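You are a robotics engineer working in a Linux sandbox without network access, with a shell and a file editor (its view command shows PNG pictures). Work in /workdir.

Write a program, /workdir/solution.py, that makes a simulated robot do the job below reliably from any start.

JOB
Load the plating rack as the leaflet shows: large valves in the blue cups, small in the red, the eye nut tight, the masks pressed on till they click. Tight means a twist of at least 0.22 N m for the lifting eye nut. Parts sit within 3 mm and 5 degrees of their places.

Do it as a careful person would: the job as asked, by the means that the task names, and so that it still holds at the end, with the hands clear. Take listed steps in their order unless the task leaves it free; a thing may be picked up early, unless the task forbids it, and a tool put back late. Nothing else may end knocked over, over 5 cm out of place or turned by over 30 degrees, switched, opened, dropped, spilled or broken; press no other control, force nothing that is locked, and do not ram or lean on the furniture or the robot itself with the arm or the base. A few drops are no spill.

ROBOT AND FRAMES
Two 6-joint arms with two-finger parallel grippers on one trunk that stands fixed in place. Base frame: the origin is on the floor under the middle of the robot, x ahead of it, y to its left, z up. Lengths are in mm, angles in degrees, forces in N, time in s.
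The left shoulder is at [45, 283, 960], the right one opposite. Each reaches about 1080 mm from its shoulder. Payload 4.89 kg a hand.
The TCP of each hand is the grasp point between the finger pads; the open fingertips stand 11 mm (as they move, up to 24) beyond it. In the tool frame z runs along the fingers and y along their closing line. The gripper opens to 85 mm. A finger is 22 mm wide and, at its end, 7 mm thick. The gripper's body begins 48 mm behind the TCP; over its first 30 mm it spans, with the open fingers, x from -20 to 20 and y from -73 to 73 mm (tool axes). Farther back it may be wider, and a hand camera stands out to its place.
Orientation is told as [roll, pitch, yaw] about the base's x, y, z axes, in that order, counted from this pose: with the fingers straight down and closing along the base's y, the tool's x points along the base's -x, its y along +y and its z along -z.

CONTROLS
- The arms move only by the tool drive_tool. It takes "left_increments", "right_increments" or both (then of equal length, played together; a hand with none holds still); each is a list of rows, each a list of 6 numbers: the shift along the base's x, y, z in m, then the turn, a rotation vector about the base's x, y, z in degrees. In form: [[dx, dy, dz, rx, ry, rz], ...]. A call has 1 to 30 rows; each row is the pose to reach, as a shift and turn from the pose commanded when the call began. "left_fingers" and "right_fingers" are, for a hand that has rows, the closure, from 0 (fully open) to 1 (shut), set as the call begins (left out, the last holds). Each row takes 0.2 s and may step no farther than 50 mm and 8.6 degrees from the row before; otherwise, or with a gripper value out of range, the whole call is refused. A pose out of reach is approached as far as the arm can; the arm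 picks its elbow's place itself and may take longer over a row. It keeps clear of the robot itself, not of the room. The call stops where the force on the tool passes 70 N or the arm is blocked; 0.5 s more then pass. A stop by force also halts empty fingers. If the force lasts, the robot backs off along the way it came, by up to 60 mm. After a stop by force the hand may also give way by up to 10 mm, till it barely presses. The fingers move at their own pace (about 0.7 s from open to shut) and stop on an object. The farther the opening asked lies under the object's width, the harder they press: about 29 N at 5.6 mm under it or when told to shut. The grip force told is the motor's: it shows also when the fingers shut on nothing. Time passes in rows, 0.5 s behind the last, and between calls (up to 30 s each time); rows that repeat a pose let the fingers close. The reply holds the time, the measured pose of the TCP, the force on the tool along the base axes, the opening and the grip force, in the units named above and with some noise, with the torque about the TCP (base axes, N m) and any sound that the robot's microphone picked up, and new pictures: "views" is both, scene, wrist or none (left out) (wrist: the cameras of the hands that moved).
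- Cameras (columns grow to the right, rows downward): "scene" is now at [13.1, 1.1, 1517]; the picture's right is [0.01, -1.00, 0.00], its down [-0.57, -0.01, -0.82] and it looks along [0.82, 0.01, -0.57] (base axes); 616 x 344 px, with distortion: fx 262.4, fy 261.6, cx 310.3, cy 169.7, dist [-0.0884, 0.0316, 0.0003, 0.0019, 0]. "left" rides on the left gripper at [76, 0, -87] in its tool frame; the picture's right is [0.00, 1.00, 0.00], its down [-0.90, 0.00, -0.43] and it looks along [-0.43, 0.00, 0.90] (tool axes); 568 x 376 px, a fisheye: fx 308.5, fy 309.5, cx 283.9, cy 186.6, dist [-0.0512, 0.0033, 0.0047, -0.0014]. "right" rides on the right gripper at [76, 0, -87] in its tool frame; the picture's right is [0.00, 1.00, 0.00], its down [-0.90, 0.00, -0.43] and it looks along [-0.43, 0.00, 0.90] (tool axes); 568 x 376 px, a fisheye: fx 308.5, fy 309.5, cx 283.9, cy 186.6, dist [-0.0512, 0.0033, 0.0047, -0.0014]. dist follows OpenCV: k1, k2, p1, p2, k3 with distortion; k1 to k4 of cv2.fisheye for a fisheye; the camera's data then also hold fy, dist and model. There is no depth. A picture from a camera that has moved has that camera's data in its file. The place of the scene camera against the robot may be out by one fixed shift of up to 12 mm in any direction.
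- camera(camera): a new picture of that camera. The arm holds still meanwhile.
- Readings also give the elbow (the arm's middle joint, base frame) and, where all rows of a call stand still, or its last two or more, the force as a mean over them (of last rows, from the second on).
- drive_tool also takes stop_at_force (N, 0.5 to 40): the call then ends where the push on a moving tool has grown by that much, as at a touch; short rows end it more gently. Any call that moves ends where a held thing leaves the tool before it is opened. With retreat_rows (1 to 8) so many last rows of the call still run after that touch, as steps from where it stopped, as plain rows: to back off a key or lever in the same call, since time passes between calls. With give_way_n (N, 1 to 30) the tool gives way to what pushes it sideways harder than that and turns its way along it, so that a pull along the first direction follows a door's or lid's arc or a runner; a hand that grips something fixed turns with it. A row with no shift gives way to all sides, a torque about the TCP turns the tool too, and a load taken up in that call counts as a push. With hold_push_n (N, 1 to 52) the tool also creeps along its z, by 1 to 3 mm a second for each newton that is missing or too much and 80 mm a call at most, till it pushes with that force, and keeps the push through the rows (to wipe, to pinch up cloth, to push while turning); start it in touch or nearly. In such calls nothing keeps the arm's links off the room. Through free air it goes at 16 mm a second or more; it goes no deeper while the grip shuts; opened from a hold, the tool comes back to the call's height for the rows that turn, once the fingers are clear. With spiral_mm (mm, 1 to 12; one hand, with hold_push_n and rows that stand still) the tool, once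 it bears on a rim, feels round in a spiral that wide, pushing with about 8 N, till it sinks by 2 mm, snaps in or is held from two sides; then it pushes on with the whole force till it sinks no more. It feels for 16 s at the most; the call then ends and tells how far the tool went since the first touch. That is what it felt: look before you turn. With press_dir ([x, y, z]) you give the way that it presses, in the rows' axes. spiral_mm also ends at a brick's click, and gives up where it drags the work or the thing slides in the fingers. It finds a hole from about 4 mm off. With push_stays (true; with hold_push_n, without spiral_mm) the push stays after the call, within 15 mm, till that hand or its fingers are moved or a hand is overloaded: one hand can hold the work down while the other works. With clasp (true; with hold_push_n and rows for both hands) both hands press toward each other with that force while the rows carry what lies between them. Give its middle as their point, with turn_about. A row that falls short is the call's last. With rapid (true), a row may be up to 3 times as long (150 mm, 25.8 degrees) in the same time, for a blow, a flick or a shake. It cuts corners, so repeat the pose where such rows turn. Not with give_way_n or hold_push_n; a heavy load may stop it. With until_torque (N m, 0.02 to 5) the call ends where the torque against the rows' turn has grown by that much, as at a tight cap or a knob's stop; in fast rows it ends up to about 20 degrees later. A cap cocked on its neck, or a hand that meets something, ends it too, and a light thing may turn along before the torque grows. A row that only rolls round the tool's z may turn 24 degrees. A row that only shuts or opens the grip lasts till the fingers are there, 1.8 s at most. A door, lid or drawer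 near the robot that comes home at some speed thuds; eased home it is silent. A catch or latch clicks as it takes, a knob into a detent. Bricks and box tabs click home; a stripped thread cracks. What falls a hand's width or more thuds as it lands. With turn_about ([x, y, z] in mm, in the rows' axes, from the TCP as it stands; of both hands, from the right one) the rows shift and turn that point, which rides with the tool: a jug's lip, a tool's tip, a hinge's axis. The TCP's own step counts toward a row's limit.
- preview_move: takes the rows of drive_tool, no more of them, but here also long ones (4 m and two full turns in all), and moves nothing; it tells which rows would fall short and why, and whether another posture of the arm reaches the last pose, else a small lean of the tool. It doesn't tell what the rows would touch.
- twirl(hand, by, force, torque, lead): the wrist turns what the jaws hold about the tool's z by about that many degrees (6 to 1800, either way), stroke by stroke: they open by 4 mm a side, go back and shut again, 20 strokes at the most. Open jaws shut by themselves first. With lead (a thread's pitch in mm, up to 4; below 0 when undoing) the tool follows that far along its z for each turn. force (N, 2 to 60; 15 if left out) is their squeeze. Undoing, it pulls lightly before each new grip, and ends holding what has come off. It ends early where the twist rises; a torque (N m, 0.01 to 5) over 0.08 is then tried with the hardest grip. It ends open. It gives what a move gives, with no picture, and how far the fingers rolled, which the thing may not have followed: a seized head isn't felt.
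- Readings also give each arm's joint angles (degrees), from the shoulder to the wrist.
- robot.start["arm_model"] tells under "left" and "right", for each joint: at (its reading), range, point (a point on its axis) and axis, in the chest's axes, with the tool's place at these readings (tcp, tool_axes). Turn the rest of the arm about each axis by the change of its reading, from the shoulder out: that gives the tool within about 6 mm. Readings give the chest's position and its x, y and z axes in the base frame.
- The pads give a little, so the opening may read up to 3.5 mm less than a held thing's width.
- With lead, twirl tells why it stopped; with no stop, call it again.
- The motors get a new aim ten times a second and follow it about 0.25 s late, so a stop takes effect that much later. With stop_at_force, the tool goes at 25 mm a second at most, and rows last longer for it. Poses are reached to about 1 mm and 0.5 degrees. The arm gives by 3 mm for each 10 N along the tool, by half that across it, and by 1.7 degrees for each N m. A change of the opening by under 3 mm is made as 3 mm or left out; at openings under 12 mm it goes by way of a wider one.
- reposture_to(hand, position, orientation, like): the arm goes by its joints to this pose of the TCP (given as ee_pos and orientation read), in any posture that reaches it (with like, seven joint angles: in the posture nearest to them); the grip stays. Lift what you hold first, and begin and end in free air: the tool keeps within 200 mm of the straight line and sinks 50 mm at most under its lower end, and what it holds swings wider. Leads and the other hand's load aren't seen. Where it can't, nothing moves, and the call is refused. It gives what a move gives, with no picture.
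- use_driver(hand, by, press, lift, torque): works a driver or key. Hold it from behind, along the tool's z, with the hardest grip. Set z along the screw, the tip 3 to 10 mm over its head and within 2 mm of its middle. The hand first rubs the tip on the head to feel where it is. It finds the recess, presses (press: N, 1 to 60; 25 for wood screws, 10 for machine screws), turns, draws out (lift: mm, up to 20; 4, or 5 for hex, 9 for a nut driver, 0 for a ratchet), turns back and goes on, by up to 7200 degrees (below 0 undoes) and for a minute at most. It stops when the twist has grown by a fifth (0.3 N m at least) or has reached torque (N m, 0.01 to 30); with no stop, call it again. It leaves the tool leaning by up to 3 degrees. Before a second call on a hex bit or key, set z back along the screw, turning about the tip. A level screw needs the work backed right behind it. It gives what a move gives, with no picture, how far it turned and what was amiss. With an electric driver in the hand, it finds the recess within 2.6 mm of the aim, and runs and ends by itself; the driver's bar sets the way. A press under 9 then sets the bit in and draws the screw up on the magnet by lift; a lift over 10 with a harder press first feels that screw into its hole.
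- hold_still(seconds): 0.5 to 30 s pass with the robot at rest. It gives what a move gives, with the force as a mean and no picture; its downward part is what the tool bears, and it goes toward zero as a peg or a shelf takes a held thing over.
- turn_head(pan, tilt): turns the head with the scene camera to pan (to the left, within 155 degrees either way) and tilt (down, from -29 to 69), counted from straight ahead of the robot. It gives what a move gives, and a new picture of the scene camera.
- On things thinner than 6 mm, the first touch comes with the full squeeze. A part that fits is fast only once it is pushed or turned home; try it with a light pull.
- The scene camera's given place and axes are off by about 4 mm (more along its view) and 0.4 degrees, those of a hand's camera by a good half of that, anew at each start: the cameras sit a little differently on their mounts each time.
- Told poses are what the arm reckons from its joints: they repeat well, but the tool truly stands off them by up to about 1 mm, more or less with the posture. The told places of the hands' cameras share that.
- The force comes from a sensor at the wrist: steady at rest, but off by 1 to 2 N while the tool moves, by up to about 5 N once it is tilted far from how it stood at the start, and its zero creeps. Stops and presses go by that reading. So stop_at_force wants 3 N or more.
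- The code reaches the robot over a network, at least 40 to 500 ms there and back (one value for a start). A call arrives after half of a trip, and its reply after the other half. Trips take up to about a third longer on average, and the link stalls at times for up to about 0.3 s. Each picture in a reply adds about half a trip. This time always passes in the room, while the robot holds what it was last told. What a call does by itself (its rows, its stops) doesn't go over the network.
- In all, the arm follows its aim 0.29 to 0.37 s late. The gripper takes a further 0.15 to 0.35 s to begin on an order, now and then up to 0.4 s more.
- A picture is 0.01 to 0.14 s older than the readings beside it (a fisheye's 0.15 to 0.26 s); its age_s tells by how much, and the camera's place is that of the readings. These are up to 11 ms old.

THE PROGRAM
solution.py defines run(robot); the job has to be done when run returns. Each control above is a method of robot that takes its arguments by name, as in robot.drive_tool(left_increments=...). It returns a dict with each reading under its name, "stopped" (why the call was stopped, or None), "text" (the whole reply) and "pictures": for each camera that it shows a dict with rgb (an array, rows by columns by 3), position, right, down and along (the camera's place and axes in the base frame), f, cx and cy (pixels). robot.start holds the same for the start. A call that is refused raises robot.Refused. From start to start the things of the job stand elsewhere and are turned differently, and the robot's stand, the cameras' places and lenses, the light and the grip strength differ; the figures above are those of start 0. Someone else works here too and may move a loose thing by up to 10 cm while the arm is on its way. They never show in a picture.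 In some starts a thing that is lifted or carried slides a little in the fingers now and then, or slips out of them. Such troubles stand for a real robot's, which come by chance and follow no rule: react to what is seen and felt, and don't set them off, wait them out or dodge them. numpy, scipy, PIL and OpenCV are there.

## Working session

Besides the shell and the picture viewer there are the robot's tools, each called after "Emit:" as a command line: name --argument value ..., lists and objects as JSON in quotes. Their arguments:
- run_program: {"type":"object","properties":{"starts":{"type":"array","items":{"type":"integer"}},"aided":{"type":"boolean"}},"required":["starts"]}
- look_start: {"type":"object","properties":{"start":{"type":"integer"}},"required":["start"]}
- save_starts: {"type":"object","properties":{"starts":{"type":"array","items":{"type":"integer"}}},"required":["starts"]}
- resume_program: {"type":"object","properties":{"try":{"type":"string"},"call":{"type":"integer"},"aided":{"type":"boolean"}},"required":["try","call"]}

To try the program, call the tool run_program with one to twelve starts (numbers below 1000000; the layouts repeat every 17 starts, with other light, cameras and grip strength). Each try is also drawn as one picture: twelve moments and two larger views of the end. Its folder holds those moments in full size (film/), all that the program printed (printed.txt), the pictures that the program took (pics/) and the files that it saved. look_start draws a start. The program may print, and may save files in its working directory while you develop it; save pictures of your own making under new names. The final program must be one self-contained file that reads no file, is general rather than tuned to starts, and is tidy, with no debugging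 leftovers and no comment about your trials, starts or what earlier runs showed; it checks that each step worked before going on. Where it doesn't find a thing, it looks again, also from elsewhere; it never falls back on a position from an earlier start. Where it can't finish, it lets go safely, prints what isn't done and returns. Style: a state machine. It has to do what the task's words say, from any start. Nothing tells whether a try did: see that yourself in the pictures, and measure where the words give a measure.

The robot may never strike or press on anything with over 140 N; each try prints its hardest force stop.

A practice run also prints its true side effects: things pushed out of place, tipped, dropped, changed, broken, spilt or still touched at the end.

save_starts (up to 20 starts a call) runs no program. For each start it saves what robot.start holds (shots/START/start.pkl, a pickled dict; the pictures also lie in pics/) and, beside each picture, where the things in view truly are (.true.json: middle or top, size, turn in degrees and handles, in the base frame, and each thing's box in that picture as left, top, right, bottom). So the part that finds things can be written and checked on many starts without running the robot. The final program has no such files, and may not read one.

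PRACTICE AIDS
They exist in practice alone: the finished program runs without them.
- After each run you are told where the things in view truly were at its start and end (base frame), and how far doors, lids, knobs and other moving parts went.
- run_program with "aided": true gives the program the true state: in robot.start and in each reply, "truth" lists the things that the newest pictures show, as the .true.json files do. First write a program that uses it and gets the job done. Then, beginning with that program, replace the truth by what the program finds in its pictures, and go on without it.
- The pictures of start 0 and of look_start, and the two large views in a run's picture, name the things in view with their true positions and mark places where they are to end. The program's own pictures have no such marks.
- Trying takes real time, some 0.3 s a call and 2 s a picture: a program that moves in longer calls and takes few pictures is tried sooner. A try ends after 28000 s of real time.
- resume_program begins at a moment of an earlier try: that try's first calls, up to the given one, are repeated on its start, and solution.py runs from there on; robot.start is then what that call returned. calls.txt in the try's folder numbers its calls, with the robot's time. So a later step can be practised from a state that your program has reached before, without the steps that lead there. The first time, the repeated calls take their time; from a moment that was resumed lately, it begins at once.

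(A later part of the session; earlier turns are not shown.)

View /workdir/runs/030_start218/film.png

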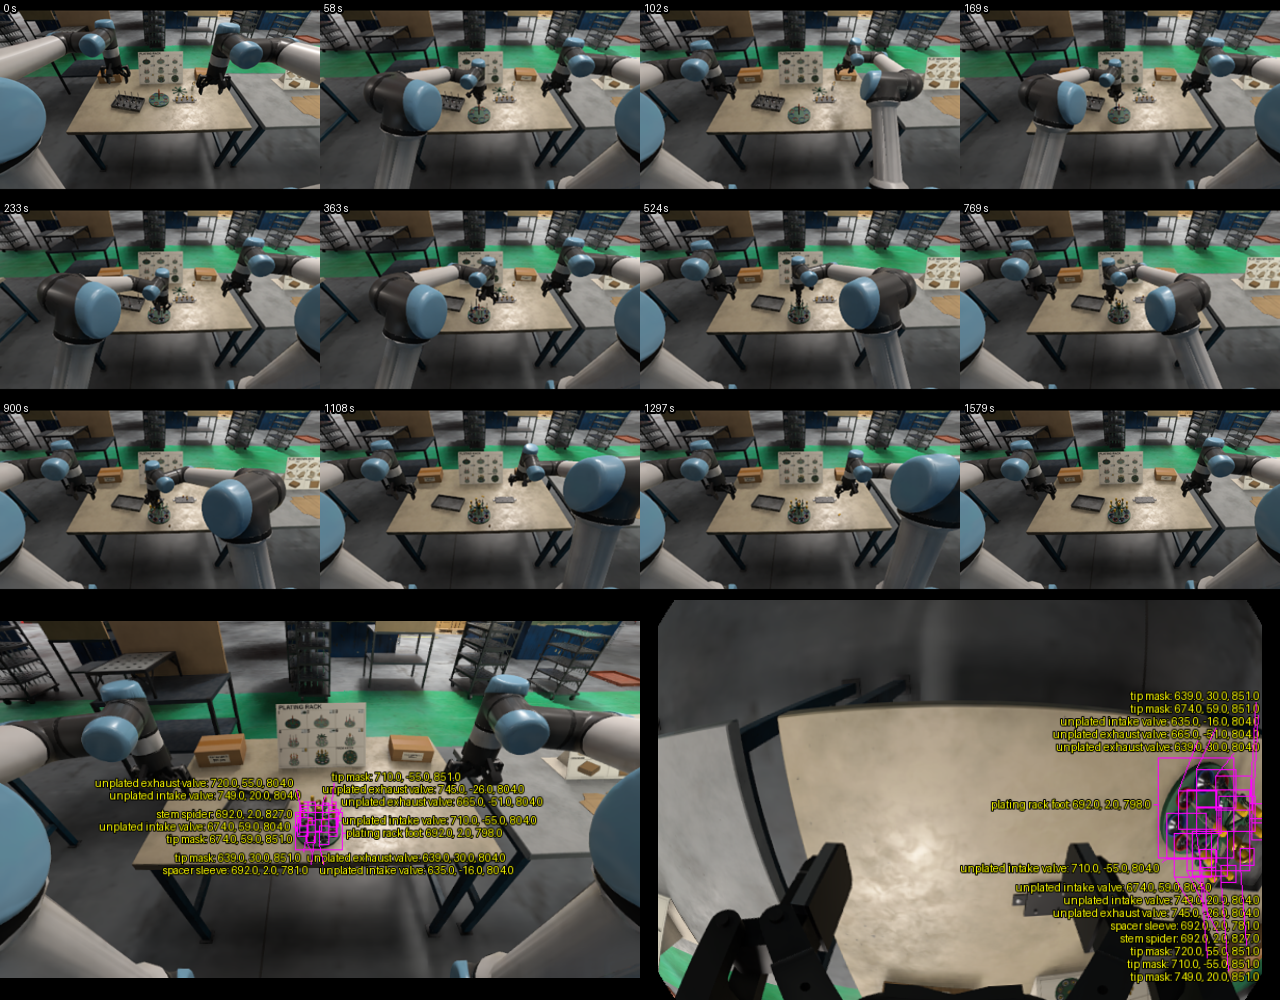

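```bash
cd /workdir && sed -n 1,520p solution.py
```

```text
import math
from dataclasses import dataclass
from enum import Enum, auto
from typing import Callable, NamedTuple

import cv2
import numpy as np
from scipy.ndimage import gaussian_filter1d
from scipy.spatial.transform import Rotation

# ---------------------------------------------------------------- geometry

UP = np.array([0.0, 0.0, 1.0])
FINGERS_DOWN = np.diag([-1.0, 1.0, -1.0])
FULL_GAP = 85.0
FINGERTIP = 23.4            # how far the shut fingers stand beyond the TCP


def fingertip(gap):
    return FINGERTIP - 12 * (gap / FULL_GAP) ** 2


def turn(rotvec_deg):
    return Rotation.from_rotvec(np.radians(rotvec_deg)).as_matrix()


def rotvec(matrix):
    return np.degrees(Rotation.from_matrix(matrix).as_rotvec())


def unit(v):
    return v / (np.linalg.norm(v, axis=-1, keepdims=True) + 1e-12)


def heading(deg):
    return np.array([math.cos(math.radians(deg)), math.sin(math.radians(deg)), 0.0])


def bearing(v):
    return math.degrees(math.atan2(v[1], v[0]))


def wrap(deg, period=360.0):
    return (deg + period / 2) % period - period / 2


def flat_distance(a, b):
    return math.hypot(a[0] - b[0], a[1] - b[1])


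def at_height(p, z):
    return np.array([p[0], p[1], z], float)


def attitude(yaw, tilt=0.0):
    """Tool axes with level jaws and the fingers leaning by tilt towards yaw."""
    return turn(yaw * UP) @ turn([0.0, -tilt, 0.0]) @ FINGERS_DOWN


def tool_yaw(R):
    return wrap(bearing(R[:, 1]) - 90)


class Pose:
    """A rigid placement: point p and axes R (columns)."""

    def __init__(self, p, R=None):
        self.p = np.array(p, float)
        self.R = np.eye(3) if R is None else R

    def __matmul__(self, other):
        return Pose(self.place(other.p), self.R @ other.R)

    def place(self, local):
        return np.asarray(local, float) @ self.R.T + self.p

    def inverse(self):
        return Pose(-self.R.T @ self.p, self.R.T)

    def moved(self, step, pivot=0.0):
        """Shifted by step[:3] and turned by step[3:], in base axes, about the point pivot up its own z."""
        R = turn(step[3:]) @ self.R
        return Pose(self.p + step[:3] + pivot * (self.R[:, 2] - R[:, 2]), R)

    def raised(self, dz):
        return Pose(self.p + dz * UP, self.R)

    @property
    def yaw(self):
        return bearing(self.R[:, 0])

    @property
    def lean(self):
        return math.degrees(math.acos(min(1.0, max(-1.0, self.R[2, 2]))))


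# ---------------------------------------------------------------- pictures

RED = (1.0, -1.0, 0.0)
BLUE = (0.0, -1.0, 1.0)
GREEN = (-1.0, 1.0, 0.0)
YELLOW = (0.6, 0.4, -1.0)
BRIGHT = (0.33, 0.34, 0.33)


class View:
    """A fisheye picture of a hand camera; mount corrects the camera's told place."""

    def __init__(self, picture, mount, tool, gap):
        self.rgb = np.asarray(picture["rgb"], np.float32)
        self.focal = np.array([picture["f"], picture["fy"]])
        self.centre = np.array([picture["cx"], picture["cy"]])
        self.dist = np.asarray(picture["dist"], float)
        axes = np.array([picture["right"], picture["down"], picture["along"]], float).T
        self.told = Pose(picture["position"], Rotation.from_matrix(axes).as_matrix())
        self.tool, self.gap = tool, gap
        self.set_mount(mount)

    def set_mount(self, mount):
        self.camera = self.told @ Pose(mount[:3], turn(mount[3:]))

    def stretch(self, angle):
        q, k = angle * angle, self.dist
        return 1 + q * (k[0] + q * (k[1] + q * (k[2] + q * k[3])))

    def project(self, points):
        c = (points - self.camera.p) @ self.camera.R
        off_axis = np.hypot(c[..., 0], c[..., 1]) + 1e-9
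        angle = np.arctan2(off_axis, c[..., 2])
        return self.centre + self.focal * c[..., :2] * (angle * self.stretch(angle) / off_axis)[..., None]

    def on_plane(self, pixels, z):
        """Where the rays through these pixels meet the level plane at z."""
        xy = (np.asarray(pixels, float) - self.centre) / self.focal
        radius = np.linalg.norm(xy, axis=-1) + 1e-9
        angle = radius
        for _ in range(8):
            angle = radius / self.stretch(angle)
        rays = np.concatenate([xy * (np.sin(angle) / radius)[..., None], np.cos(angle)[..., None]], -1)
        rays = rays @ self.camera.R.T
        return self.camera.p + rays * ((z - self.camera.p[2]) / rays[..., 2])[..., None]

    def shows(self, pixels, margin=4):
        size = np.array(self.rgb.shape[1::-1])
        return np.all((pixels > margin) & (pixels < size - 1 - margin), -1)

    def behind_fingers(self, points):
        """Which points the fingers hide, or all but touch in the picture."""
        eye, points = self.tool.inverse().place(self.camera.p), self.tool.inverse().place(points)
        tips = fingertip(self.gap) + 0.5
        hidden = np.zeros(points.shape[:-1], bool)
        for face in (11.5, 0.0, -11.0):
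            share = (eye[0] - face) / np.maximum(eye[0] - points[..., 0], eye[0] - face)
            y, z = (eye[k] + share * (points[..., k] - eye[k]) for k in (1, 2))
            aside, width = np.abs(y) - self.gap / 2, 15 + 0.5 * np.maximum(tips - 16 - z, 0)
            hidden |= (points[..., 0] < 12) & (z < tips) & (-1.5 < aside) & (aside < width)
        return hidden

    def sample(self, pixels):
        grid = np.asarray(pixels, np.float32)
        return cv2.remap(self.rgb, grid[..., 0], grid[..., 1], cv2.INTER_LINEAR,
                         borderMode=cv2.BORDER_REPLICATE)


# ---------------------------------------------------------------- outlines

class Edges:
    """Points on a part's outline, each with its tangent, the way out of the part, and the
    colour in which the part exceeds its background there (zero where either may)."""

    def __init__(self, points, along, out, colour):
        self.points, self.along, self.out = points, along, out
        self.colour = np.broadcast_to(np.zeros(3) if colour is None else colour, points.shape)

    @staticmethod
    def join(pieces):
        return Edges(*(np.concatenate([getattr(piece, name) for piece in pieces])
                       for name in ("points", "along", "out", "colour")))

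    def only(self, keep):
        return Edges(self.points[keep], self.along[keep], self.out[keep], self.colour[keep])


def rim(eye, centre, radius, colour, wall=None, bore=False, count=32):
    """A level circle. With wall True or False, only where its wall does or doesn't face the eye."""
    angles = (np.arange(count) + 0.5) * 2 * np.pi / count
    radial = np.stack([np.cos(angles), np.sin(angles), np.zeros(count)], 1)
    edges = Edges(np.asarray(centre) + radius * radial, np.cross(UP, radial),
                  -radial if bore else radial, colour)
    if wall is None:
        return edges
    return edges.only((np.sum(edges.out * (eye - edges.points), 1) > 0) == wall)


def flanks(eye, centre, radius, height, colour, count=8):
    """The two straight sides of an upright cylinder, as the eye sees them."""
    towards = at_height(eye - np.asarray(centre), 0.0)
    spread = math.degrees(math.acos(min(1.0, radius / (np.linalg.norm(towards) + 1e-9))))
    out = np.repeat([heading(bearing(towards) + side * spread) for side in (1, -1)], count, 0)
    rise = np.tile((np.arange(count) + 0.5) * height / count, 2)[:, None] * UP
    edges = Edges(np.asarray(centre) + radius * out + rise, np.tile(UP, (2 * count, 1)), out, colour)
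    return edges.only(np.full(2 * count, spread > 30))


def cylinder(eye, centre, radius, height, colour, bore=False, count=32):
    """The two ends of the silhouette of an upright cylinder, or of a shallow bore."""
    top = np.asarray(centre) + height * UP
    return Edges.join([rim(eye, top, radius, colour, bool(eye[2] < top[2]), bore, count),
                       rim(eye, centre, radius, colour, bool(eye[2] > centre[2]), bore, count)])


def lathe(eye, profile, colour):
    """The silhouette, from any side, of a turned part whose wall runs through these (radius, height) points."""
    corners = np.array([(0, profile[0][1]), *profile, (0, profile[-1][1])], float)
    steps = np.diff(corners, axis=0)
    normals = unit(steps[:, ::-1] * [1, -1])
    # A band faces the eye where the cosine of the angle from the eye's bearing passes its limit.
    limits = np.sum(normals * (corners[1:] - [0, eye[2]]), 1) / (normals[:, 0] * math.hypot(*eye[:2]) + 1e-9)
    pieces = []
    for band in range(1, len(steps)):
        ring = rim(eye, corners[band, 1] * UP, corners[band, 0], colour, count=int(10 + 2 * corners[band, 0]))
        facing = ring.out @ heading(bearing(eye))
        ring.out = ring.out * normals[band - 1:band + 1, 0].sum() + UP * normals[band - 1:band + 1, 1].sum()
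        pieces.append(ring.only((facing > limits[band - 1]) != (facing > limits[band])))
        count = math.ceil(np.linalg.norm(steps[band]) / 3)
        for side in (1, -1) if abs(limits[band]) < 1 else ():
            axes = np.array([heading(bearing(eye) + side * math.degrees(math.acos(limits[band]))), UP])
            points = corners[band] + (np.arange(count)[:, None] + 0.5) / count * steps[band]
            pieces.append(Edges(points @ axes, np.tile(unit(steps[band]) @ axes, (count, 1)),
                                np.tile(normals[band] @ axes, (count, 1)), colour))
    return Edges.join(pieces)


def wire(eye, points, along, radius, colour):
    """The two sides of a round wire through the points."""
    out = unit(np.cross(along, eye - points))
    return Edges.join([Edges(points + side * radius * out, along, side * out, colour) for side in (1, -1)])


def behind(eye, points, centre, radius, height):
    """Which points an upright cylinder hides from the eye."""
    sight = eye - points
    rise = np.where(np.abs(sight[:, 2]) < 1e-6, 1e-6, sight[:, 2])
    ends = np.clip((centre[2] + np.array([[0.0], [height]]) - points[:, 2]) / rise, 0, 1)
    offset = np.asarray(centre[:2]) - points[:, :2]
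    nearest = np.sum(offset * sight[:, :2], 1) / (np.sum(sight[:, :2] ** 2, 1) + 1e-9)
    nearest = np.clip(nearest, ends.min(0), ends.max(0))
    passes = np.linalg.norm(nearest[:, None] * sight[:, :2] - offset, axis=1) < radius
    return passes & (ends.max(0) > ends.min(0))


# ---------------------------------------------------------------- fitting outlines to pictures

class Match:
    """The edges of a picture that lie nearest to an outline, within reach pixels of it."""

    STEP = 0.5

    def __init__(self, view, outline, pose, reach):
        edges = outline(pose.inverse().place(view.camera.p))
        placed = pose.place(edges.points)
        edges = edges.only(view.shows(view.project(placed)) & ~view.behind_fingers(placed))
        self.view, self.points = view, edges.points
        pixels = view.project(pose.place(edges.points))
        along = unit(view.project(pose.place(edges.points + 0.1 * edges.along)) - pixels)
        out = view.project(pose.place(edges.points + 0.1 * edges.out)) - pixels
        normal = along[:, ::-1] * [1, -1]
        self.normal = normal * np.sign(np.sum(normal * out, 1, keepdims=True))
        self.pixels, self.strength = pixels, np.zeros(len(pixels))
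        if len(pixels):
            self.search(edges.colour, along, reach)

    def search(self, colour, along, reach):
        steps = np.arange(-reach - 2, reach + 2.01, self.STEP)
        line = self.pixels[:, None] + steps[None, :, None] * self.normal[:, None]
        profile = sum(self.view.sample(line + side * along[:, None]) for side in (-1, 0, 1)) / 3
        slope = -gaussian_filter1d(profile, 1.3, axis=1, order=1) / self.STEP
        drop = np.where(colour.any(1)[:, None], np.einsum("nsc,nc->ns", slope, colour),
                        np.linalg.norm(slope, axis=2) / math.sqrt(3))
        peak = (drop[:, 1:-1] >= drop[:, :-2]) & (drop[:, 1:-1] > drop[:, 2:])
        nearness = np.exp(-0.5 * (steps[1:-1] / reach) ** 2) * (np.abs(steps[1:-1]) <= reach)
        merit = np.maximum(drop[:, 1:-1], 0) * peak * nearness
        rows, best = np.arange(len(drop)), merit.argmax(1) + 1
        before, top, after = (drop[rows, best + k] for k in (-1, 0, 1))
        fine = np.clip(0.5 * (before - after) / np.minimum(before - 2 * top + after, -1e-6), -0.5, 0.5)
        self.pixels = self.pixels + (steps[best] + fine * self.STEP)[:, None] * self.normal
        self.strength = np.where(merit.max(1) > 0, top, 0.0)

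    @property
    def weight(self):
        return np.clip((self.strength - 1.5) / 4.5, 0, 1)

    def misfit(self, pose):
        return np.sum((self.view.project(pose.place(self.points)) - self.pixels) * self.normal, 1)


def solve(residuals, weights, start, spread, tolerance):
    """Robust Gauss-Newton; each unknown is drawn to zero within its spread (0: it stays)."""
    free = np.flatnonzero(spread)
    x = np.array(start, float)
    prior = np.diag((0.5 / np.asarray(spread, float)[free]) ** 2)
    for _ in range(3):
        r = residuals(x)
        slopes = np.stack([(residuals(x + 0.01 * np.eye(len(x))[k]) - r) / 0.01 for k in free], 1)
        weighted = slopes.T * (weights / (1 + (r / tolerance) ** 2) ** 2)
        x[free] -= np.linalg.solve(weighted @ slopes + prior, weighted @ r + prior @ x[free])
    return x


def agreement(matches, pose):
    """The share of an outline that lies on edges of the pictures."""
    good = np.concatenate([m.weight * np.exp(-(m.misfit(pose) / 0.9) ** 2) for m in matches])
    return good.sum() / max(len(good), 20)


def fit(views, outline, pose, spread, reaches=(5, 3, 2, 2), pivot=0.0):
    """Moves a pose till its outline lies on the pictures' edges; gives the pose and its agreement."""
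    step, matches = np.zeros(6), []
    for reach in reaches:
        matches = [Match(view, outline, pose.moved(step, pivot), reach) for view in views]
        step = solve(lambda x: np.concatenate([m.misfit(pose.moved(x, pivot)) for m in matches]),
                     np.concatenate([m.weight for m in matches]), step, spread, reach / 2)
    return pose.moved(step, pivot), agreement(matches, pose.moved(step, pivot))


# ---------------------------------------------------------------- the parts (mm, origin under the middle)

ORIGIN = np.zeros(3)
CUP_CIRCLE = 60.0
FOOT_RADIUS, FOOT_TOP, CUP_DEPTH, POST_TOP = 85.0, 12.0, 6.0, 117.0
SLEEVE_LENGTH, VALVE_LENGTH, HUB_LENGTH, MASK_LENGTH = 58.0, 104.0, 34.0, 23.0
STEM_RADIUS = 3.3
TRAY_FLOOR, PLATE_TOP = 4.0, 8.0
SPIDER_SEAT = FOOT_TOP + SLEEVE_LENGTH
NUT_SEAT = SPIDER_SEAT + HUB_LENGTH
STEM_TOP = FOOT_TOP + VALVE_LENGTH


def cup_centre(cup):
    """Cups are numbered round the foot; the even ones are blue."""
    return CUP_CIRCLE * heading(45 * cup) + FOOT_TOP * UP


def foot_outline(eye, filled=()):
    pieces = [rim(eye, FOOT_TOP * UP, FOOT_RADIUS, GREEN, False, count=96)]
    for cup in range(8):
        colour, outer = (BLUE, 22.0) if cup % 2 == 0 else (RED, 18.0)
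        pieces.append(cylinder(eye, cup_centre(cup), outer, CUP_DEPTH, colour))
        if cup not in filled:
            pieces.append(cylinder(eye, cup_centre(cup), outer - 3.25, CUP_DEPTH, colour, bore=True))
    edges = Edges.join(pieces)
    return edges.only(~behind(eye, edges.points, ORIGIN, 7, POST_TOP))


def bare_foot_outline(eye):
    return Edges.join([foot_outline(eye), flanks(eye, 30 * UP, 5, 70, RED, 35), flanks(eye, 106 * UP, 4, 9, RED, 9)])


def sleeve_outline(eye):
    top = SLEEVE_LENGTH * UP
    return Edges.join([rim(eye, top, 11, None), rim(eye, top, 5.5, BRIGHT, False, True, 24),
                       flanks(eye, ORIGIN, 11, SLEEVE_LENGTH, None), rim(eye, ORIGIN, 11, None, True)])


def stem_outline(eye):
    return Edges.join([flanks(eye, 24 * UP, STEM_RADIUS, 70, None, 12),
                       rim(eye, VALVE_LENGTH * UP, STEM_RADIUS, None, False, count=12)])


def valve_outline(radius):
    def outline(eye):
        head = cylinder(eye, ORIGIN, radius, 1.3, None, count=48)
        return Edges.join([head.only(~behind(eye, head.points, ORIGIN, STEM_RADIUS + 1, VALVE_LENGTH)),
                           stem_outline(eye)])
    return outline


def spider_outline(eye):
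    pieces = []
    for arm in range(8):
        way = heading(45 * arm)
        ring = cylinder(eye, CUP_CIRCLE * way, 9.3, 5.5, None, count=20)
        pieces.append(ring.only(ring.out @ way > -0.7))
        for out in (heading(45 * arm + 90), heading(45 * arm - 90)):
            points = np.linspace(24, 46, 4)[:, None] * way + 3.2 * out
            points = points + 5.3 * UP * ((eye - points) @ out < 0)[:, None]
            pieces.append(Edges(points, np.tile(way, (4, 1)), np.tile(out, (4, 1)), None))
    star = Edges.join(pieces)
    return Edges.join([star.only(~behind(eye, star.points, ORIGIN, 13, HUB_LENGTH)),
                       rim(eye, HUB_LENGTH * UP, 12, None, count=24), flanks(eye, 12 * UP, 12, 20, None, 4)])


def nut_ring(eye):
    """The nut's ring stands in the y-z plane."""
    angles = np.radians(np.arange(-30, 211, 12))
    radial = np.stack([0 * angles, np.cos(angles), np.sin(angles)], 1)
    return wire(eye, 31 * UP + 13.8 * radial, np.cross([1, 0, 0], radial), 3.5, YELLOW)


def nut_outline(eye):
    return Edges.join([nut_ring(eye), flanks(eye, ORIGIN, 11.3, 10, YELLOW, 4), rim(eye, ORIGIN, 11.3, YELLOW, True)])


def mask_outline(eye):
    return Edges.join([rim(eye, ORIGIN, 6.45, YELLOW, True, count=24), flanks(eye, ORIGIN, 6.45, 20, YELLOW, 6),
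                       rim(eye, 20.7 * UP, 6.45, None, False, count=24)])


def inverted_mask_outline(eye):
    opening = rim(eye, MASK_LENGTH * UP, 3.6, BRIGHT, bore=True, count=16)
    return Edges.join([opening, cylinder(eye, 4 * UP, 6.45, MASK_LENGTH - 4, YELLOW, count=24),
                       flanks(eye, 4 * UP, 6.45, MASK_LENGTH - 4, YELLOW, 6)])


# ---------------------------------------------------------------- where parts may be in a picture

ROUGH_BENCH = 740.0
BENCH_AREA = np.array([[540.0, -640.0], [1200.0, 640.0]])
CELL = 1.5


def in_reach(point):
    return (540 < point[0]) & (point[0] < 1110) & (abs(point[1]) < 640)


def flatten(view, z):
    """The picture as a map of the level plane at z, and which of its cells are in sight."""
    x, y = np.meshgrid(*(np.arange(low, high, CELL) for low, high in BENCH_AREA.T), indexing="ij")
    points = np.stack([x, y, np.full_like(x, z)], -1)
    pixels = view.project(points)
    return view.sample(pixels), view.shows(pixels) & ~view.behind_fingers(points) & in_reach(points.T).T


def channel(image, colour):
    return image @ np.array(colour, np.float32)


def peaks(score, count, floor, apart=9):
    """The cells of a map's highest local maxima."""
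    cells = np.argwhere((score >= cv2.dilate(score, np.ones((apart, apart), np.uint8))) & (score > floor))
    return [tuple(cell) for cell in cells[np.argsort(-score[tuple(cells.T)])[:count]]]


def cell_pose(cell, z, yaw=0.0):
    return Pose(at_height(BENCH_AREA[0] + CELL * np.array(cell), z), turn(yaw * UP))


def stencil(radius):
    steps = CELL * np.arange(-int(radius / CELL), int(radius / CELL) + 1)
    return np.stack(np.meshgrid(steps, steps, indexing="ij"), -1)


def correlate(image, pattern):
    pattern = cv2.GaussianBlur(pattern.astype(np.float32), (0, 0), 0.8)
    half = len(pattern) // 2
    padded = cv2.copyMakeBorder(image, half, half, half, half, cv2.BORDER_REPLICATE)
    return cv2.matchTemplate(padded, pattern, cv2.TM_CCOEFF_NORMED)


def turned_guesses(image, seen, pattern, yaws, z, floor):
    scores = np.array([correlate(image, pattern(yaw)) for yaw in yaws])
    return [cell_pose(cell, z, yaws[scores[(slice(None), *cell)].argmax()])
            for cell in peaks(scores.max(0) * seen, 3, floor, 31)]


def guess_foot(view, bench):
    def pattern(yaw):
        rings = np.zeros(stencil(84).shape)
        for cup in range(8):
            distance = np.linalg.norm(stencil(84) - CUP_CIRCLE * heading(yaw + 45 * cup)[:2], axis=-1)
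            rings[..., cup % 2] += np.abs(distance - (16.5 if cup % 2 else 20.5)) < 2.5
        return rings

    image, seen = flatten(view, bench + FOOT_TOP + CUP_DEPTH / 2)
    colours = np.clip(np.dstack([channel(image, BLUE), channel(image, RED)]), -10, 60)
    return turned_guesses(colours, seen, pattern, np.arange(0, 90, 7.5), bench, 0.15)


def guess_spider(view, bench):
    def pattern(yaw):
        grid, star = stencil(74), 0
        for arm in range(8):
            along, across = (grid @ heading(yaw + 45 * arm + side)[:2] for side in (0, 90))
            eye = np.abs(np.hypot(along - CUP_CIRCLE, across) - 7) < 2.8
            star = star | eye | ((along > 0) & (along < 53) & (np.abs(across) < 3.7))
        return star

    image, seen = flatten(view, bench + 4)
    return turned_guesses(channel(image, GREEN), seen, pattern, np.arange(0, 45, 5.0), bench, 0.25)


def guess_sleeve(view, bench):
    distance = np.linalg.norm(stencil(12), axis=-1)
    pattern = np.where(distance < 5, 0.0, np.where(distance < 11, 1.0, 0.7))
    image, seen = flatten(view, bench + SLEEVE_LENGTH)
    grey = channel(image, BRIGHT)
    contrast = cv2.blur(grey, (15, 15)) - cv2.blur(grey, (3, 3))
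    return [cell_pose(cell, bench) for cell in peaks(correlate(grey, pattern) * seen * (contrast > 12), 10, 0.45)]


def guess_valves(radius):
    def guess(view, bench):
        image, seen = flatten(view, bench + TRAY_FLOOR)
        grey = np.log(channel(image, BRIGHT) + 15)
        slope = np.dstack([cv2.Sobel(grey, -1, 0, 1), cv2.Sobel(grey, -1, 1, 0)])
        score = np.zeros(grey.shape, np.float32)
        for angle in range(0, 360, 15):
            way, side = heading(angle)[:2], heading(angle + 90)[:2]
            edge = np.clip(np.abs(channel(slope, way)) - np.abs(channel(slope, side)), 0, 0.5) * seen
            score += np.roll(edge, -np.rint(radius / CELL * way).astype(int), (0, 1)) / 12
        return [cell_pose(cell, bench + TRAY_FLOOR) for cell in peaks(score, 14, 0.3, 15)]
    return guess


def yellow_pixels(view, purity=0.36):
    red, green, blue = np.moveaxis(cv2.GaussianBlur(view.rgb, (0, 0), 0.7), -1, 0)
    return ((green - blue > purity * (green + blue) + 6) & (red > green) & (green > 0.55 * red)).astype(np.uint8)


def guess_masks(view, bench):
```

```bash
cd /workdir && sed -n 521,1000p solution.py
```

```text
    depth = cv2.distanceTransform(yellow_pixels(view), cv2.DIST_L2, 5)
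    middles = [view.on_plane(cell[::-1], bench + PLATE_TOP + 10)
               for cell in peaks(cv2.GaussianBlur(depth, (0, 0), 2), 30, 1.5, 7)]
    return [Pose(at_height(middle, bench + PLATE_TOP)) for middle in middles]


def guess_nut(view, bench):
    """Yellow patches larger than a mask; from afar, the thin ring is only faintly yellow."""
    guesses = []
    for purity in (0.36, 0.17):
        closed = cv2.morphologyEx(yellow_pixels(view, purity), cv2.MORPH_CLOSE, np.ones((5, 5), np.uint8))
        _, _, boxes, centres = cv2.connectedComponentsWithStats(closed)
        for box, centre in zip(boxes[1:], centres[1:]):
            middle = view.on_plane(centre, bench + 23)
            area = box[cv2.CC_STAT_AREA] * (np.linalg.norm(middle - view.camera.p) / view.focal[0]) ** 2
            if 350 < area < 2500:
                guesses += [Pose(at_height(middle, bench), turn(yaw * UP)) for yaw in range(0, 180, 30)]
    return guesses


class Hold(NamedTuple):
    """A height over a part's underside at which it is gripped, and its width there."""
    height: float
    width: float


@dataclass(frozen=True)
class Kind:
    name: str
    outline: Callable
    guess: Callable
    height: float
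    radius: float
    hold: Hold
    least: float = 0.4      # the agreement from which it counts as seen
    period: float = 0.0     # the turn that leaves it alike; 0 if it is round
    shelf: float = 0.0      # the height of the tray or plate that it comes on

    @property
    def alike(self):
        """The kinds that it may be taken for, itself among them."""
        return VALVES if self in VALVES else (self,)

    def turned_like(self, pose, other):
        """Of the poses that look alike, the one whose yaw is nearest to the other's."""
        by = other.yaw - pose.yaw
        return Pose(pose.p, pose.R @ turn((by - wrap(by, self.period) if self.period else by) * UP))


def valve(name, radius):
    return Kind(name, valve_outline(radius), guess_valves(radius), VALVE_LENGTH, radius, Hold(101, 7), shelf=TRAY_FLOOR)


FOOT = Kind("foot", foot_outline, guess_foot, POST_TOP, FOOT_RADIUS, Hold(88, 10), least=0.3, period=90)
SLEEVE = Kind("sleeve", sleeve_outline, guess_sleeve, SLEEVE_LENGTH, 11, Hold(64, 22))
LARGE_VALVE, SMALL_VALVE = valve("large valve", 18), valve("small valve", 14)
SPIDER = Kind("spider", spider_outline, guess_spider, HUB_LENGTH, 69.5, Hold(35, 24), least=0.5, period=45)
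NUT = Kind("eye nut", nut_outline, guess_nut, 48.5, 17.5, Hold(43, 8), least=0.36, period=180)
MASK = Kind("mask", mask_outline, guess_masks, MASK_LENGTH, 6.5, Hold(33, 13), least=0.56, shelf=PLATE_TOP)
VALVES = (LARGE_VALVE, SMALL_VALVE)
PARTS = (SLEEVE, *VALVES, SPIDER, NUT, MASK)


@dataclass(frozen=True, eq=False)
class Part:
    """A part as it was seen."""
    kind: Kind
    pose: Pose
    score: float = 1.0
    is_inverted: bool = False

    @property
    def is_seen(self):
        return self.score > self.kind.least

    @property
    def is_propped(self):
        return self.pose.lean > 1.5

    @property
    def has_fallen(self):
        return self.pose.lean > 35

    @property
    def middle(self):
        return self.pose.place(self.kind.height / 2 * UP)

    @property
    def column(self):
        """An upright cylinder round what is tall of it: x, y, top and radius."""
        if self.has_fallen:
            return (*self.middle[:2], self.middle[2] + self.kind.radius, self.kind.height / 2)
        radius = STEM_RADIUS if self.kind in VALVES else self.kind.radius
        return (*self.pose.p[:2], self.pose.p[2] + self.kind.height, radius)

    @property
    def columns(self):
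        """Upright cylinders that cover it more closely."""
        if not self.has_fallen:
            return [self.column]
        radius = self.kind.radius
        axis = self.pose.place(np.linspace(radius / 2, self.kind.height - radius / 2, 5)[:, None] * UP)
        return [(x, y, z + radius, radius) for x, y, z in axis]

    def overlaps(self, other):
        cores = [12 if part.kind is SPIDER else part.kind.radius for part in (self, other)]
        return flat_distance(self.middle, other.middle) < 0.8 * sum(cores)


def columns_of(parts):
    return [column for part in parts for column in part.columns]


def shows_hollow(views, pose):
    """Whether a standing mask has its dark opening on top."""
    ring = np.array([heading(angle) for angle in range(0, 360, 30)])
    top = pose.place(MASK_LENGTH * UP + np.array([1.2 * ring, 4.8 * ring]))
    shades = [view.sample(view.project(top))[..., 0].mean(1) for view in views]
    return np.mean([(middle + 1) / (around + 1) for middle, around in shades]) < 0.8


def fit_inverted_mask(views, guess, bench):
    """A mask standing on its closed end near a guess, or None."""
    starts = [Pose(at_height(guess.p, bench + shelf)) for shelf in (0, PLATE_TOP)]
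    fits = [fit(views, inverted_mask_outline, start, [9, 9, 0, 0, 0, 0], (7, 4, 2)) for start in starts]
    part = clearest(Part(MASK, pose, score, is_inverted=True) for pose, score in fits)[0]
    return part if part.is_seen and shows_hollow(views, part.pose) else None


def fit_standing(kind, views, guess, bench):
    """A part standing near a guess, on the bench or on its shelf."""
    inverted = kind is MASK and fit_inverted_mask(views, guess, bench)
    if inverted:
        return inverted
    spread = np.array([9, 9, 5 if kind is FOOT or len(views) > 1 else 0, 0, 0, 20 if kind.period else 0])
    pose, score = fit(views, kind.outline, guess, spread, (7, 4, 3, 2))
    if kind is FOOT:
        return Part(kind, pose, score)
    if kind is SPIDER and len(views) > 1:
        propped = Part(kind, *fit(views, kind.outline, guess, spread + [0, 0, 0, 5, 5, 0], (9, 7, 4, 3, 2)))
        if propped.is_propped and propped.score > score:
            return propped
    halfway = bench + kind.shelf / 2
    level = bench + kind.shelf * (pose.p[2] > halfway - (2 if guess.p[2] > halfway else 0.5))
    if abs(pose.p[2] - level) > 5 or score < 0.8 * kind.least:
        return Part(kind, pose, 0.0)
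    settled, second = fit(views, kind.outline, Pose(at_height(pose.p, level), pose.R), spread * [1, 1, 0, 1, 1, 1])
    score = max(score, second)
    if kind in VALVES:
        score = min(score, 0.1 + agreement([Match(view, stem_outline, pose, 2) for view in views], pose))
    return Part(kind, settled, score)


def clearest(parts):
    return sorted(parts, key=lambda part: -part.score)


def distinct(parts):
    """Of parts seen in one place, only the first."""
    kept = []
    for part in parts:
        if not any(part.overlaps(other) for other in kept):
            kept.append(part)
    return kept


def find(kinds, views, bench):
    """The standing parts that the views agree on, the clearest first."""
    found = []
    for kind in kinds:
        for guess in [guess for view in views for guess in kind.guess(view, bench)]:
            if in_reach(guess.p) and not any(part.score > 0.7 and flat_distance(part.pose.p, guess.p) < 6
                                             for part in found):
                found.append(fit_standing(kind, views, guess, bench))
    return distinct(clearest(part for part in found if part.is_seen))


def calibrate(views, bench, bench_spread):
    """The camera's mount and the foot's pose that fit several views of the foot, or None."""
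    sightings = [find([FOOT], [view], bench) for view in views]
    if not all(sightings):
        return None
    poses = [found[0].pose for found in sightings]
    foot = Pose(at_height(poses[0].p, bench), poses[0].R)
    matches = [Match(view, foot_outline, FOOT.turned_like(pose, foot), 3) for view, pose in zip(views, poses)]

    def misfits(x):
        for view in views:
            view.set_mount(x[6:])
        return np.concatenate([match.misfit(foot.moved(x[:6])) for match in matches])

    x = np.zeros(12)
    for reach in (20, 6, 3, 2, 2):
        spread = [20, 20, bench_spread, 0.1, 0.1, 20] + [2.5] * 3 + [0.3] * 3
        x = solve(misfits, np.concatenate([match.weight for match in matches]), x, spread, reach / 2)
        misfits(x)
        if reach <= 6:
            matches = [Match(view, bare_foot_outline, foot.moved(x[:6]), 3) for view in views]
    if min(agreement([match], foot.moved(x[:6])) for match in matches) < 0.45:
        return None
    return x[6:], foot.moved(x[:6])


# ---------------------------------------------------------------- parts that have fallen over

def fallen_valve_outline(radius):
    profile = ((radius, 0), (radius, 1.5), (radius - 3, 4.3), (7.5, 9), (4.5, 15), (STEM_RADIUS, 23),
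               (STEM_RADIUS, VALVE_LENGTH))
    return lambda eye: lathe(eye, profile, None)


def fallen_sleeve_outline(eye):
    return lathe(eye, ((11, 0), (11, SLEEVE_LENGTH)), None)


def fallen_nut_outline(eye):
    ring, body = nut_ring(eye), lathe(eye, ((11.5, 0), (11.5, 13.6)), YELLOW)
    return Edges.join([ring.only(~behind(eye, ring.points, ORIGIN, 12, 15)), body])


def fallen_mask_outline(eye):
    return lathe(eye, ((6.45, 0), (6.45, 18), (5.6, 21), (3.8, MASK_LENGTH)), YELLOW)


def yellowness(image):
    return channel(image, YELLOW)


def paleness(image):
    blue = image[..., 2] / (image[..., 0] + 1)
    return np.clip(400 * (blue - np.median(blue)), 0, 50) * (image[..., 0] > 0.7 * np.median(image[..., 0]))


def glint(image):
    return np.minimum(cv2.morphologyEx(image.min(-1), cv2.MORPH_TOPHAT, np.ones((5, 5), np.uint8)), 90)


@dataclass(frozen=True)
class Fallen:
    """How a kind of part looks, and is pinched, when it lies on its side."""
    outline: Callable
    feature: Callable       # makes it stand out in a map,
    bar: tuple              # as a bar of this width from one height on the part to another
    rests: tuple            # how high the two ends of its axis may lie; first on the bare bench
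    least: float
    holds: tuple            # each a height on the part and its width there, or its length if taken by the ends
    bite: float             # how far under the axis the fingertips reach


def fallen_valve(radius):
    return Fallen(fallen_valve_outline(radius), glint, (3, 20, VALVE_LENGTH),
                  ((radius, STEM_RADIUS), (38, 5), (radius + 2, 34)), 0.3, ((40, 7), (30, 7), (55, 7)), 6)


FALLEN = {
    LARGE_VALVE: fallen_valve(LARGE_VALVE.radius),
    SMALL_VALVE: fallen_valve(SMALL_VALVE.radius),
    SLEEVE: Fallen(fallen_sleeve_outline, paleness, (22, 0, SLEEVE_LENGTH), ((11, 11), (19, 19)), 0.55,
                   ((35, 22), (22, 22), (47, 22), (SLEEVE_LENGTH / 2, SLEEVE_LENGTH)), 8),
    NUT: Fallen(fallen_nut_outline, yellowness, (26, 0, NUT.height), ((13.5, 2.5), (21.5, 10.5)), 0.36,
                ((31, 35), (6, 23)), 4.5),
    MASK: Fallen(fallen_mask_outline, yellowness, (13, 0, MASK_LENGTH), ((6.5, 6.5), (15, 15)), 0.6,
                 ((17.5, 13), (8, 13), (MASK_LENGTH / 2, MASK_LENGTH)), 4.5),
}


def lying_pose(underside, axis):
    """The pose of a part whose axis runs this way; the ring of a nut lies flat."""
    return Pose(underside, turn(bearing(axis) * UP) @ turn([0, math.degrees(math.acos(unit(axis)[2])), 0]))


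def lying_on_bench(kind):
    low, high = FALLEN[kind].rests[0]
    return lying_pose(low * UP, np.array([kind.height, 0, high - low]))


def find_bars(fallen, view, bench):
    """Where a picture shows bars like a fallen part's, as level poses whose x runs along them."""
    width, first, last = fallen.bar
    half = (last - first) / 2

    def pattern(yaw):
        along, across = (np.abs(stencil(1.4 * half + 8) @ heading(yaw + side)[:2]) for side in (0, 90))
        line = np.clip((width / 2 - across) / CELL + 0.5, 0, 1)
        inside, beyond = line * (along < half), line * (np.abs(along - 1.2 * half - 3) < 0.2 * half + 2)
        beside = (np.abs(across - width / 2 - 5) < 3) & (along < half)
        return inside / inside.sum() - 0.5 * beyond / beyond.sum() - 0.5 * beside / beside.sum()

    level = bench + np.mean(fallen.rests[0])
    image, seen = flatten(view, level)
    yaws, feature = np.arange(0, 180, min(15, 120 / half)), fallen.feature(image)
    scores = np.array([cv2.filter2D(feature, -1, pattern(yaw)) for yaw in yaws])
    return [cell_pose(cell, level, yaws[scores[(slice(None), *cell)].argmax()])
            for cell in peaks(scores.max(0) * seen, 12, 6, 7 + 2 * int(half / 7))]


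def ways_to_lie(kind, view, bar, bench):
    """The poses in which a part would show as this bar."""
    _, first, last = FALLEN[kind].bar
    half = (last - first) / 2
    for way in (1, -1):
        for shift in (-18, -6, 6, 18) if kind in VALVES else (0,):
            pixels = view.project(bar.place(np.outer([shift - half, shift + half], [way, 0, 0])))
            for rest in FALLEN[kind].rests:
                start, end = (view.on_plane(pixel, bench + np.interp(height, (0, kind.height), rest))
                              for pixel, height in zip(pixels, (first, last)))
                yield lying_pose((start + end) / 2 - (first + half) * unit(end - start), end - start)


def shine(view, pose):
    """How much brighter than the picture as a whole the streak along a valve's stem is."""
    stem = pose.place(np.linspace(20, 100, 20)[:, None] * UP)
    pixels = view.project(stem[:, None] + np.linspace(-2.5, 2.5, 7)[:, None] * pose.R[:, 1])
    return np.median(view.sample(pixels).min(-1).max(1)) / np.median(view.rgb[::8, ::8])


def fit_fallen(kind, views, guess, bench, reaches):
    """A part lying near a guess. It scores less where it is partly unseen, rests on nothing or, as a valve, is dull."""
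    sloping = 15 if kind in VALVES else 0.7
    pose, score = fit(views, FALLEN[kind].outline, guess, [9, 9, 5, sloping, sloping, 20], reaches, kind.height / 2)
    pose = lying_pose(pose.p, pose.R[:, 2])
    axis = pose.place(np.linspace(0, kind.height, 9)[:, None] * UP)
    in_sight = [np.mean(view.shows(view.project(axis)) & ~view.behind_fingers(axis)) for view in views]
    score *= np.mean(sorted(in_sight)[-2:])
    floor = min(axis[[0, -1], 2] - FALLEN[kind].rests[0]) - bench
    score *= np.interp(floor, (-9, -3, 9, 30), (0, 1, 1, 0.5))
    if kind in VALVES:
        score *= np.interp(np.mean([shine(view, pose) for view in views]), (0.5, 1.1), (0.3, 1))
    return Part(kind, pose, score)


def polish(part, views, bench):
    """Fits a fallen part anew from poses all round its own, as long as that makes it clearer."""
    for _ in range(4):
        side, axis = part.pose.R[:, 1], part.pose.R[:, 2]
        shifts = [5 * axis, 12 * axis, 3 * side, 3 * UP]
        turns = [8 * UP, 180 * UP] + [5 * side] * (part.kind in VALVES)
        steps = [np.r_[shift, ORIGIN] for shift in shifts] + [np.r_[ORIGIN, by] for by in turns]
        best = clearest(fit_fallen(kind, views, part.pose.moved(way * step, kind.height / 2), bench, (4, 2))
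                        for kind in part.kind.alike for step in steps for way in (1, -1))[0]
        if best.score < part.score + 0.005:
            break
        part = best
    return part


def find_fallen(kind, views, bench, near=None):
    """The fallen parts that the views agree on, the clearest first; with near, only those about that part."""
    found = [fit_fallen(kind, views, near.pose, bench, (6, 4, 2))] if near else []
    for view in views:
        for bar in find_bars(FALLEN[kind], view, bench):
            if near is None or flat_distance(bar.p, near.middle) < 60:
                poses = ways_to_lie(kind, view, bar, bench)
                rough = clearest(fit_fallen(kind, views, pose, bench, (6,)) for pose in poses)
                found += [fit_fallen(kind, views, part.pose, bench, (6, 4, 2)) for part in rough[:3]]
    standing = find(kind.alike, views, bench)
    found = [part for part in found if not any(
        flat_distance(part.middle, other.middle) < 9 and other.score > part.score for other in standing)]
    found = [polish(part, views, bench) for part in distinct(clearest(found))[:6]]
    return distinct(clearest(part for part in found if part.score > FALLEN[kind].least))


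# ---------------------------------------------------------------- ways to take a part

MOST_TILT = 20              # of a hand that fits a part to the rack
BY_RIM = Hold(37, 35)       # of the eye nut's ring


@dataclass(frozen=True, eq=False)
class Pinch:
    """A way to take a part between level jaws, which turn it by skew as they shut."""
    part: Part
    hold: Hold
    skew: float
    tool: Pose

    @property
    def pose(self):
        """The part's, once the jaws have shut."""
        return self.part.pose.moved(np.r_[ORIGIN, self.skew * UP], self.hold.height)

    @property
    def yaw(self):
        return tool_yaw(self.tool.R)

    @property
    def tilt(self):
        return 180 - self.tool.lean

    @property
    def is_final(self):
        """Whether the part can go to its seat in this grip."""
        is_upright = self.tilt < (0 if self.part.kind is NUT else MOST_TILT) + 1
        return is_upright and self.hold == self.part.kind.hold and not (self.skew or self.part.is_propped)


def standing_pinches(part, radial):
    """A round part is taken from about the radial bearing; the nut's ring by its faces or by its rim."""
    ways = [(part.kind.hold, 0, radial + by) for by in range(-90, 91, 15)]
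    if part.kind is NUT:
        ways = [(NUT.hold, skew, part.pose.yaw + skew + by) for skew in (0, -15, 15, -30, 30) for by in (-90, 90)]
        ways += [(BY_RIM, skew, part.pose.yaw + skew + by) for skew in (0, -10, 10) for by in (0, 180)]
    return [Pinch(part, hold, skew, Pose(part.pose.place(hold.height * UP), attitude(yaw, tilt)))
            for hold, skew, yaw in ways for tilt in range(0, 51, 5)]


def lying_pinches(part):
    fallen = FALLEN[part.kind]
    for hold in map(Hold._make, fallen.holds):
        by_ends = hold.width == part.kind.height
        for skew in (0,) if by_ends else (0, -20, 20):
            for yaw in (bearing(part.pose.R[:, 2]) + skew + 90 * by_ends + flip for flip in (0, 180)):
                for tilt in range(-55, 56, 5):
                    R = attitude(yaw, tilt)
                    lowest_corner = 11 * abs(R[2, 0]) - fingertip(hold.width) * R[2, 2]
                    shift = (lowest_corner - fallen.bite) * UP - 0.2 * tilt * heading(yaw)
                    yield Pinch(part, hold, skew, Pose(part.pose.place(hold.height * UP) + shift, R))


# ---------------------------------------------------------------- the arms

GIVE = 0.5                  # how far the commanded pose runs ahead of the tool for each newton of a push
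ROW_TIME, MOST_ROWS = 0.2, 30
FAST, BRISK, SLOW, CREEP = 210.0, 110.0, 25.0, 10.0
MOST_YAW = 135.0


class Trouble(Exception):
    """A step went otherwise than planned."""


def between(start, end, share):
    """A tool pose on the way between two; its yaw never passes behind, where the wrist's range ends."""
    yaws = tool_yaw(start.R), tool_yaw(end.R)
    first, last = turn(-yaws[0] * UP) @ start.R, turn(-yaws[1] * UP) @ end.R
    leaning = turn(share * rotvec(last @ first.T)) @ first
    return Pose(start.p + share * (end.p - start.p), turn((yaws[0] + share * (yaws[1] - yaws[0])) * UP) @ leaning)


def hand_balls(gap):
    """Balls that cover the wrist, the gripper and its camera: x, y, z in the tool's frame, and radius."""
    balls = [(0, 0, -242, 62), (0, 0, -190, 50), (0, 0, -135, 45), (0, 0, -80, 38), (76, 0, -97, 28)]
    for side in (1, -1):
        balls += [(x, side * (gap / 2 + 4), z, 4) for x in (-8, 0, 8) for z in (20, 13, 6)]
        balls += [(0, side * (gap / 2 + 9), -6, 14), (0, side * (gap / 2 + 18), -28, 21), (0, side * 48, -62, 26)]
    return np.array(balls, float)


def clearances(tool, balls, columns):
    """How far balls that ride on the tool keep from each of these upright cylinders."""
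    middles, columns = tool.place(balls[:, :3]), np.array(columns, float).reshape(-1, 1, 4)
    aside = np.linalg.norm(middles[:, :2] - columns[..., :2], axis=-1) - columns[..., 3]
    above = middles[:, 2] - columns[..., 2]
    return (np.hypot(np.maximum(aside, 0), np.maximum(above, 0)) - balls[:, 3]).min(1)


def clearance(tool, balls, columns):
    return clearances(tool, balls, columns).min(initial=1e3)


def floor_at(z):
    return (0, 0, z, 1e4)


def can_stand(held, gap):
    """Whether a part that sits like this in the fingers can be stood on the bench."""
    tool = held.inverse()
    return tool.lean > 180 - 58 and clearance(tool, hand_balls(gap), [floor_at(0)]) > 1.8


class Arm:
    def __init__(self, robot, side):
        self.robot, self.side = robot, side
        self.outward = 1 if side == "left" else -1
        self.reading = robot.start
        self.aim = self.pose
        self.mount = np.zeros(6)
        self.bench = ROUGH_BENCH
        self.kind = self.held = None    # the part in the fingers and its pose in the tool's frame
        self.width = 0.0                # of that part, where it is held
```

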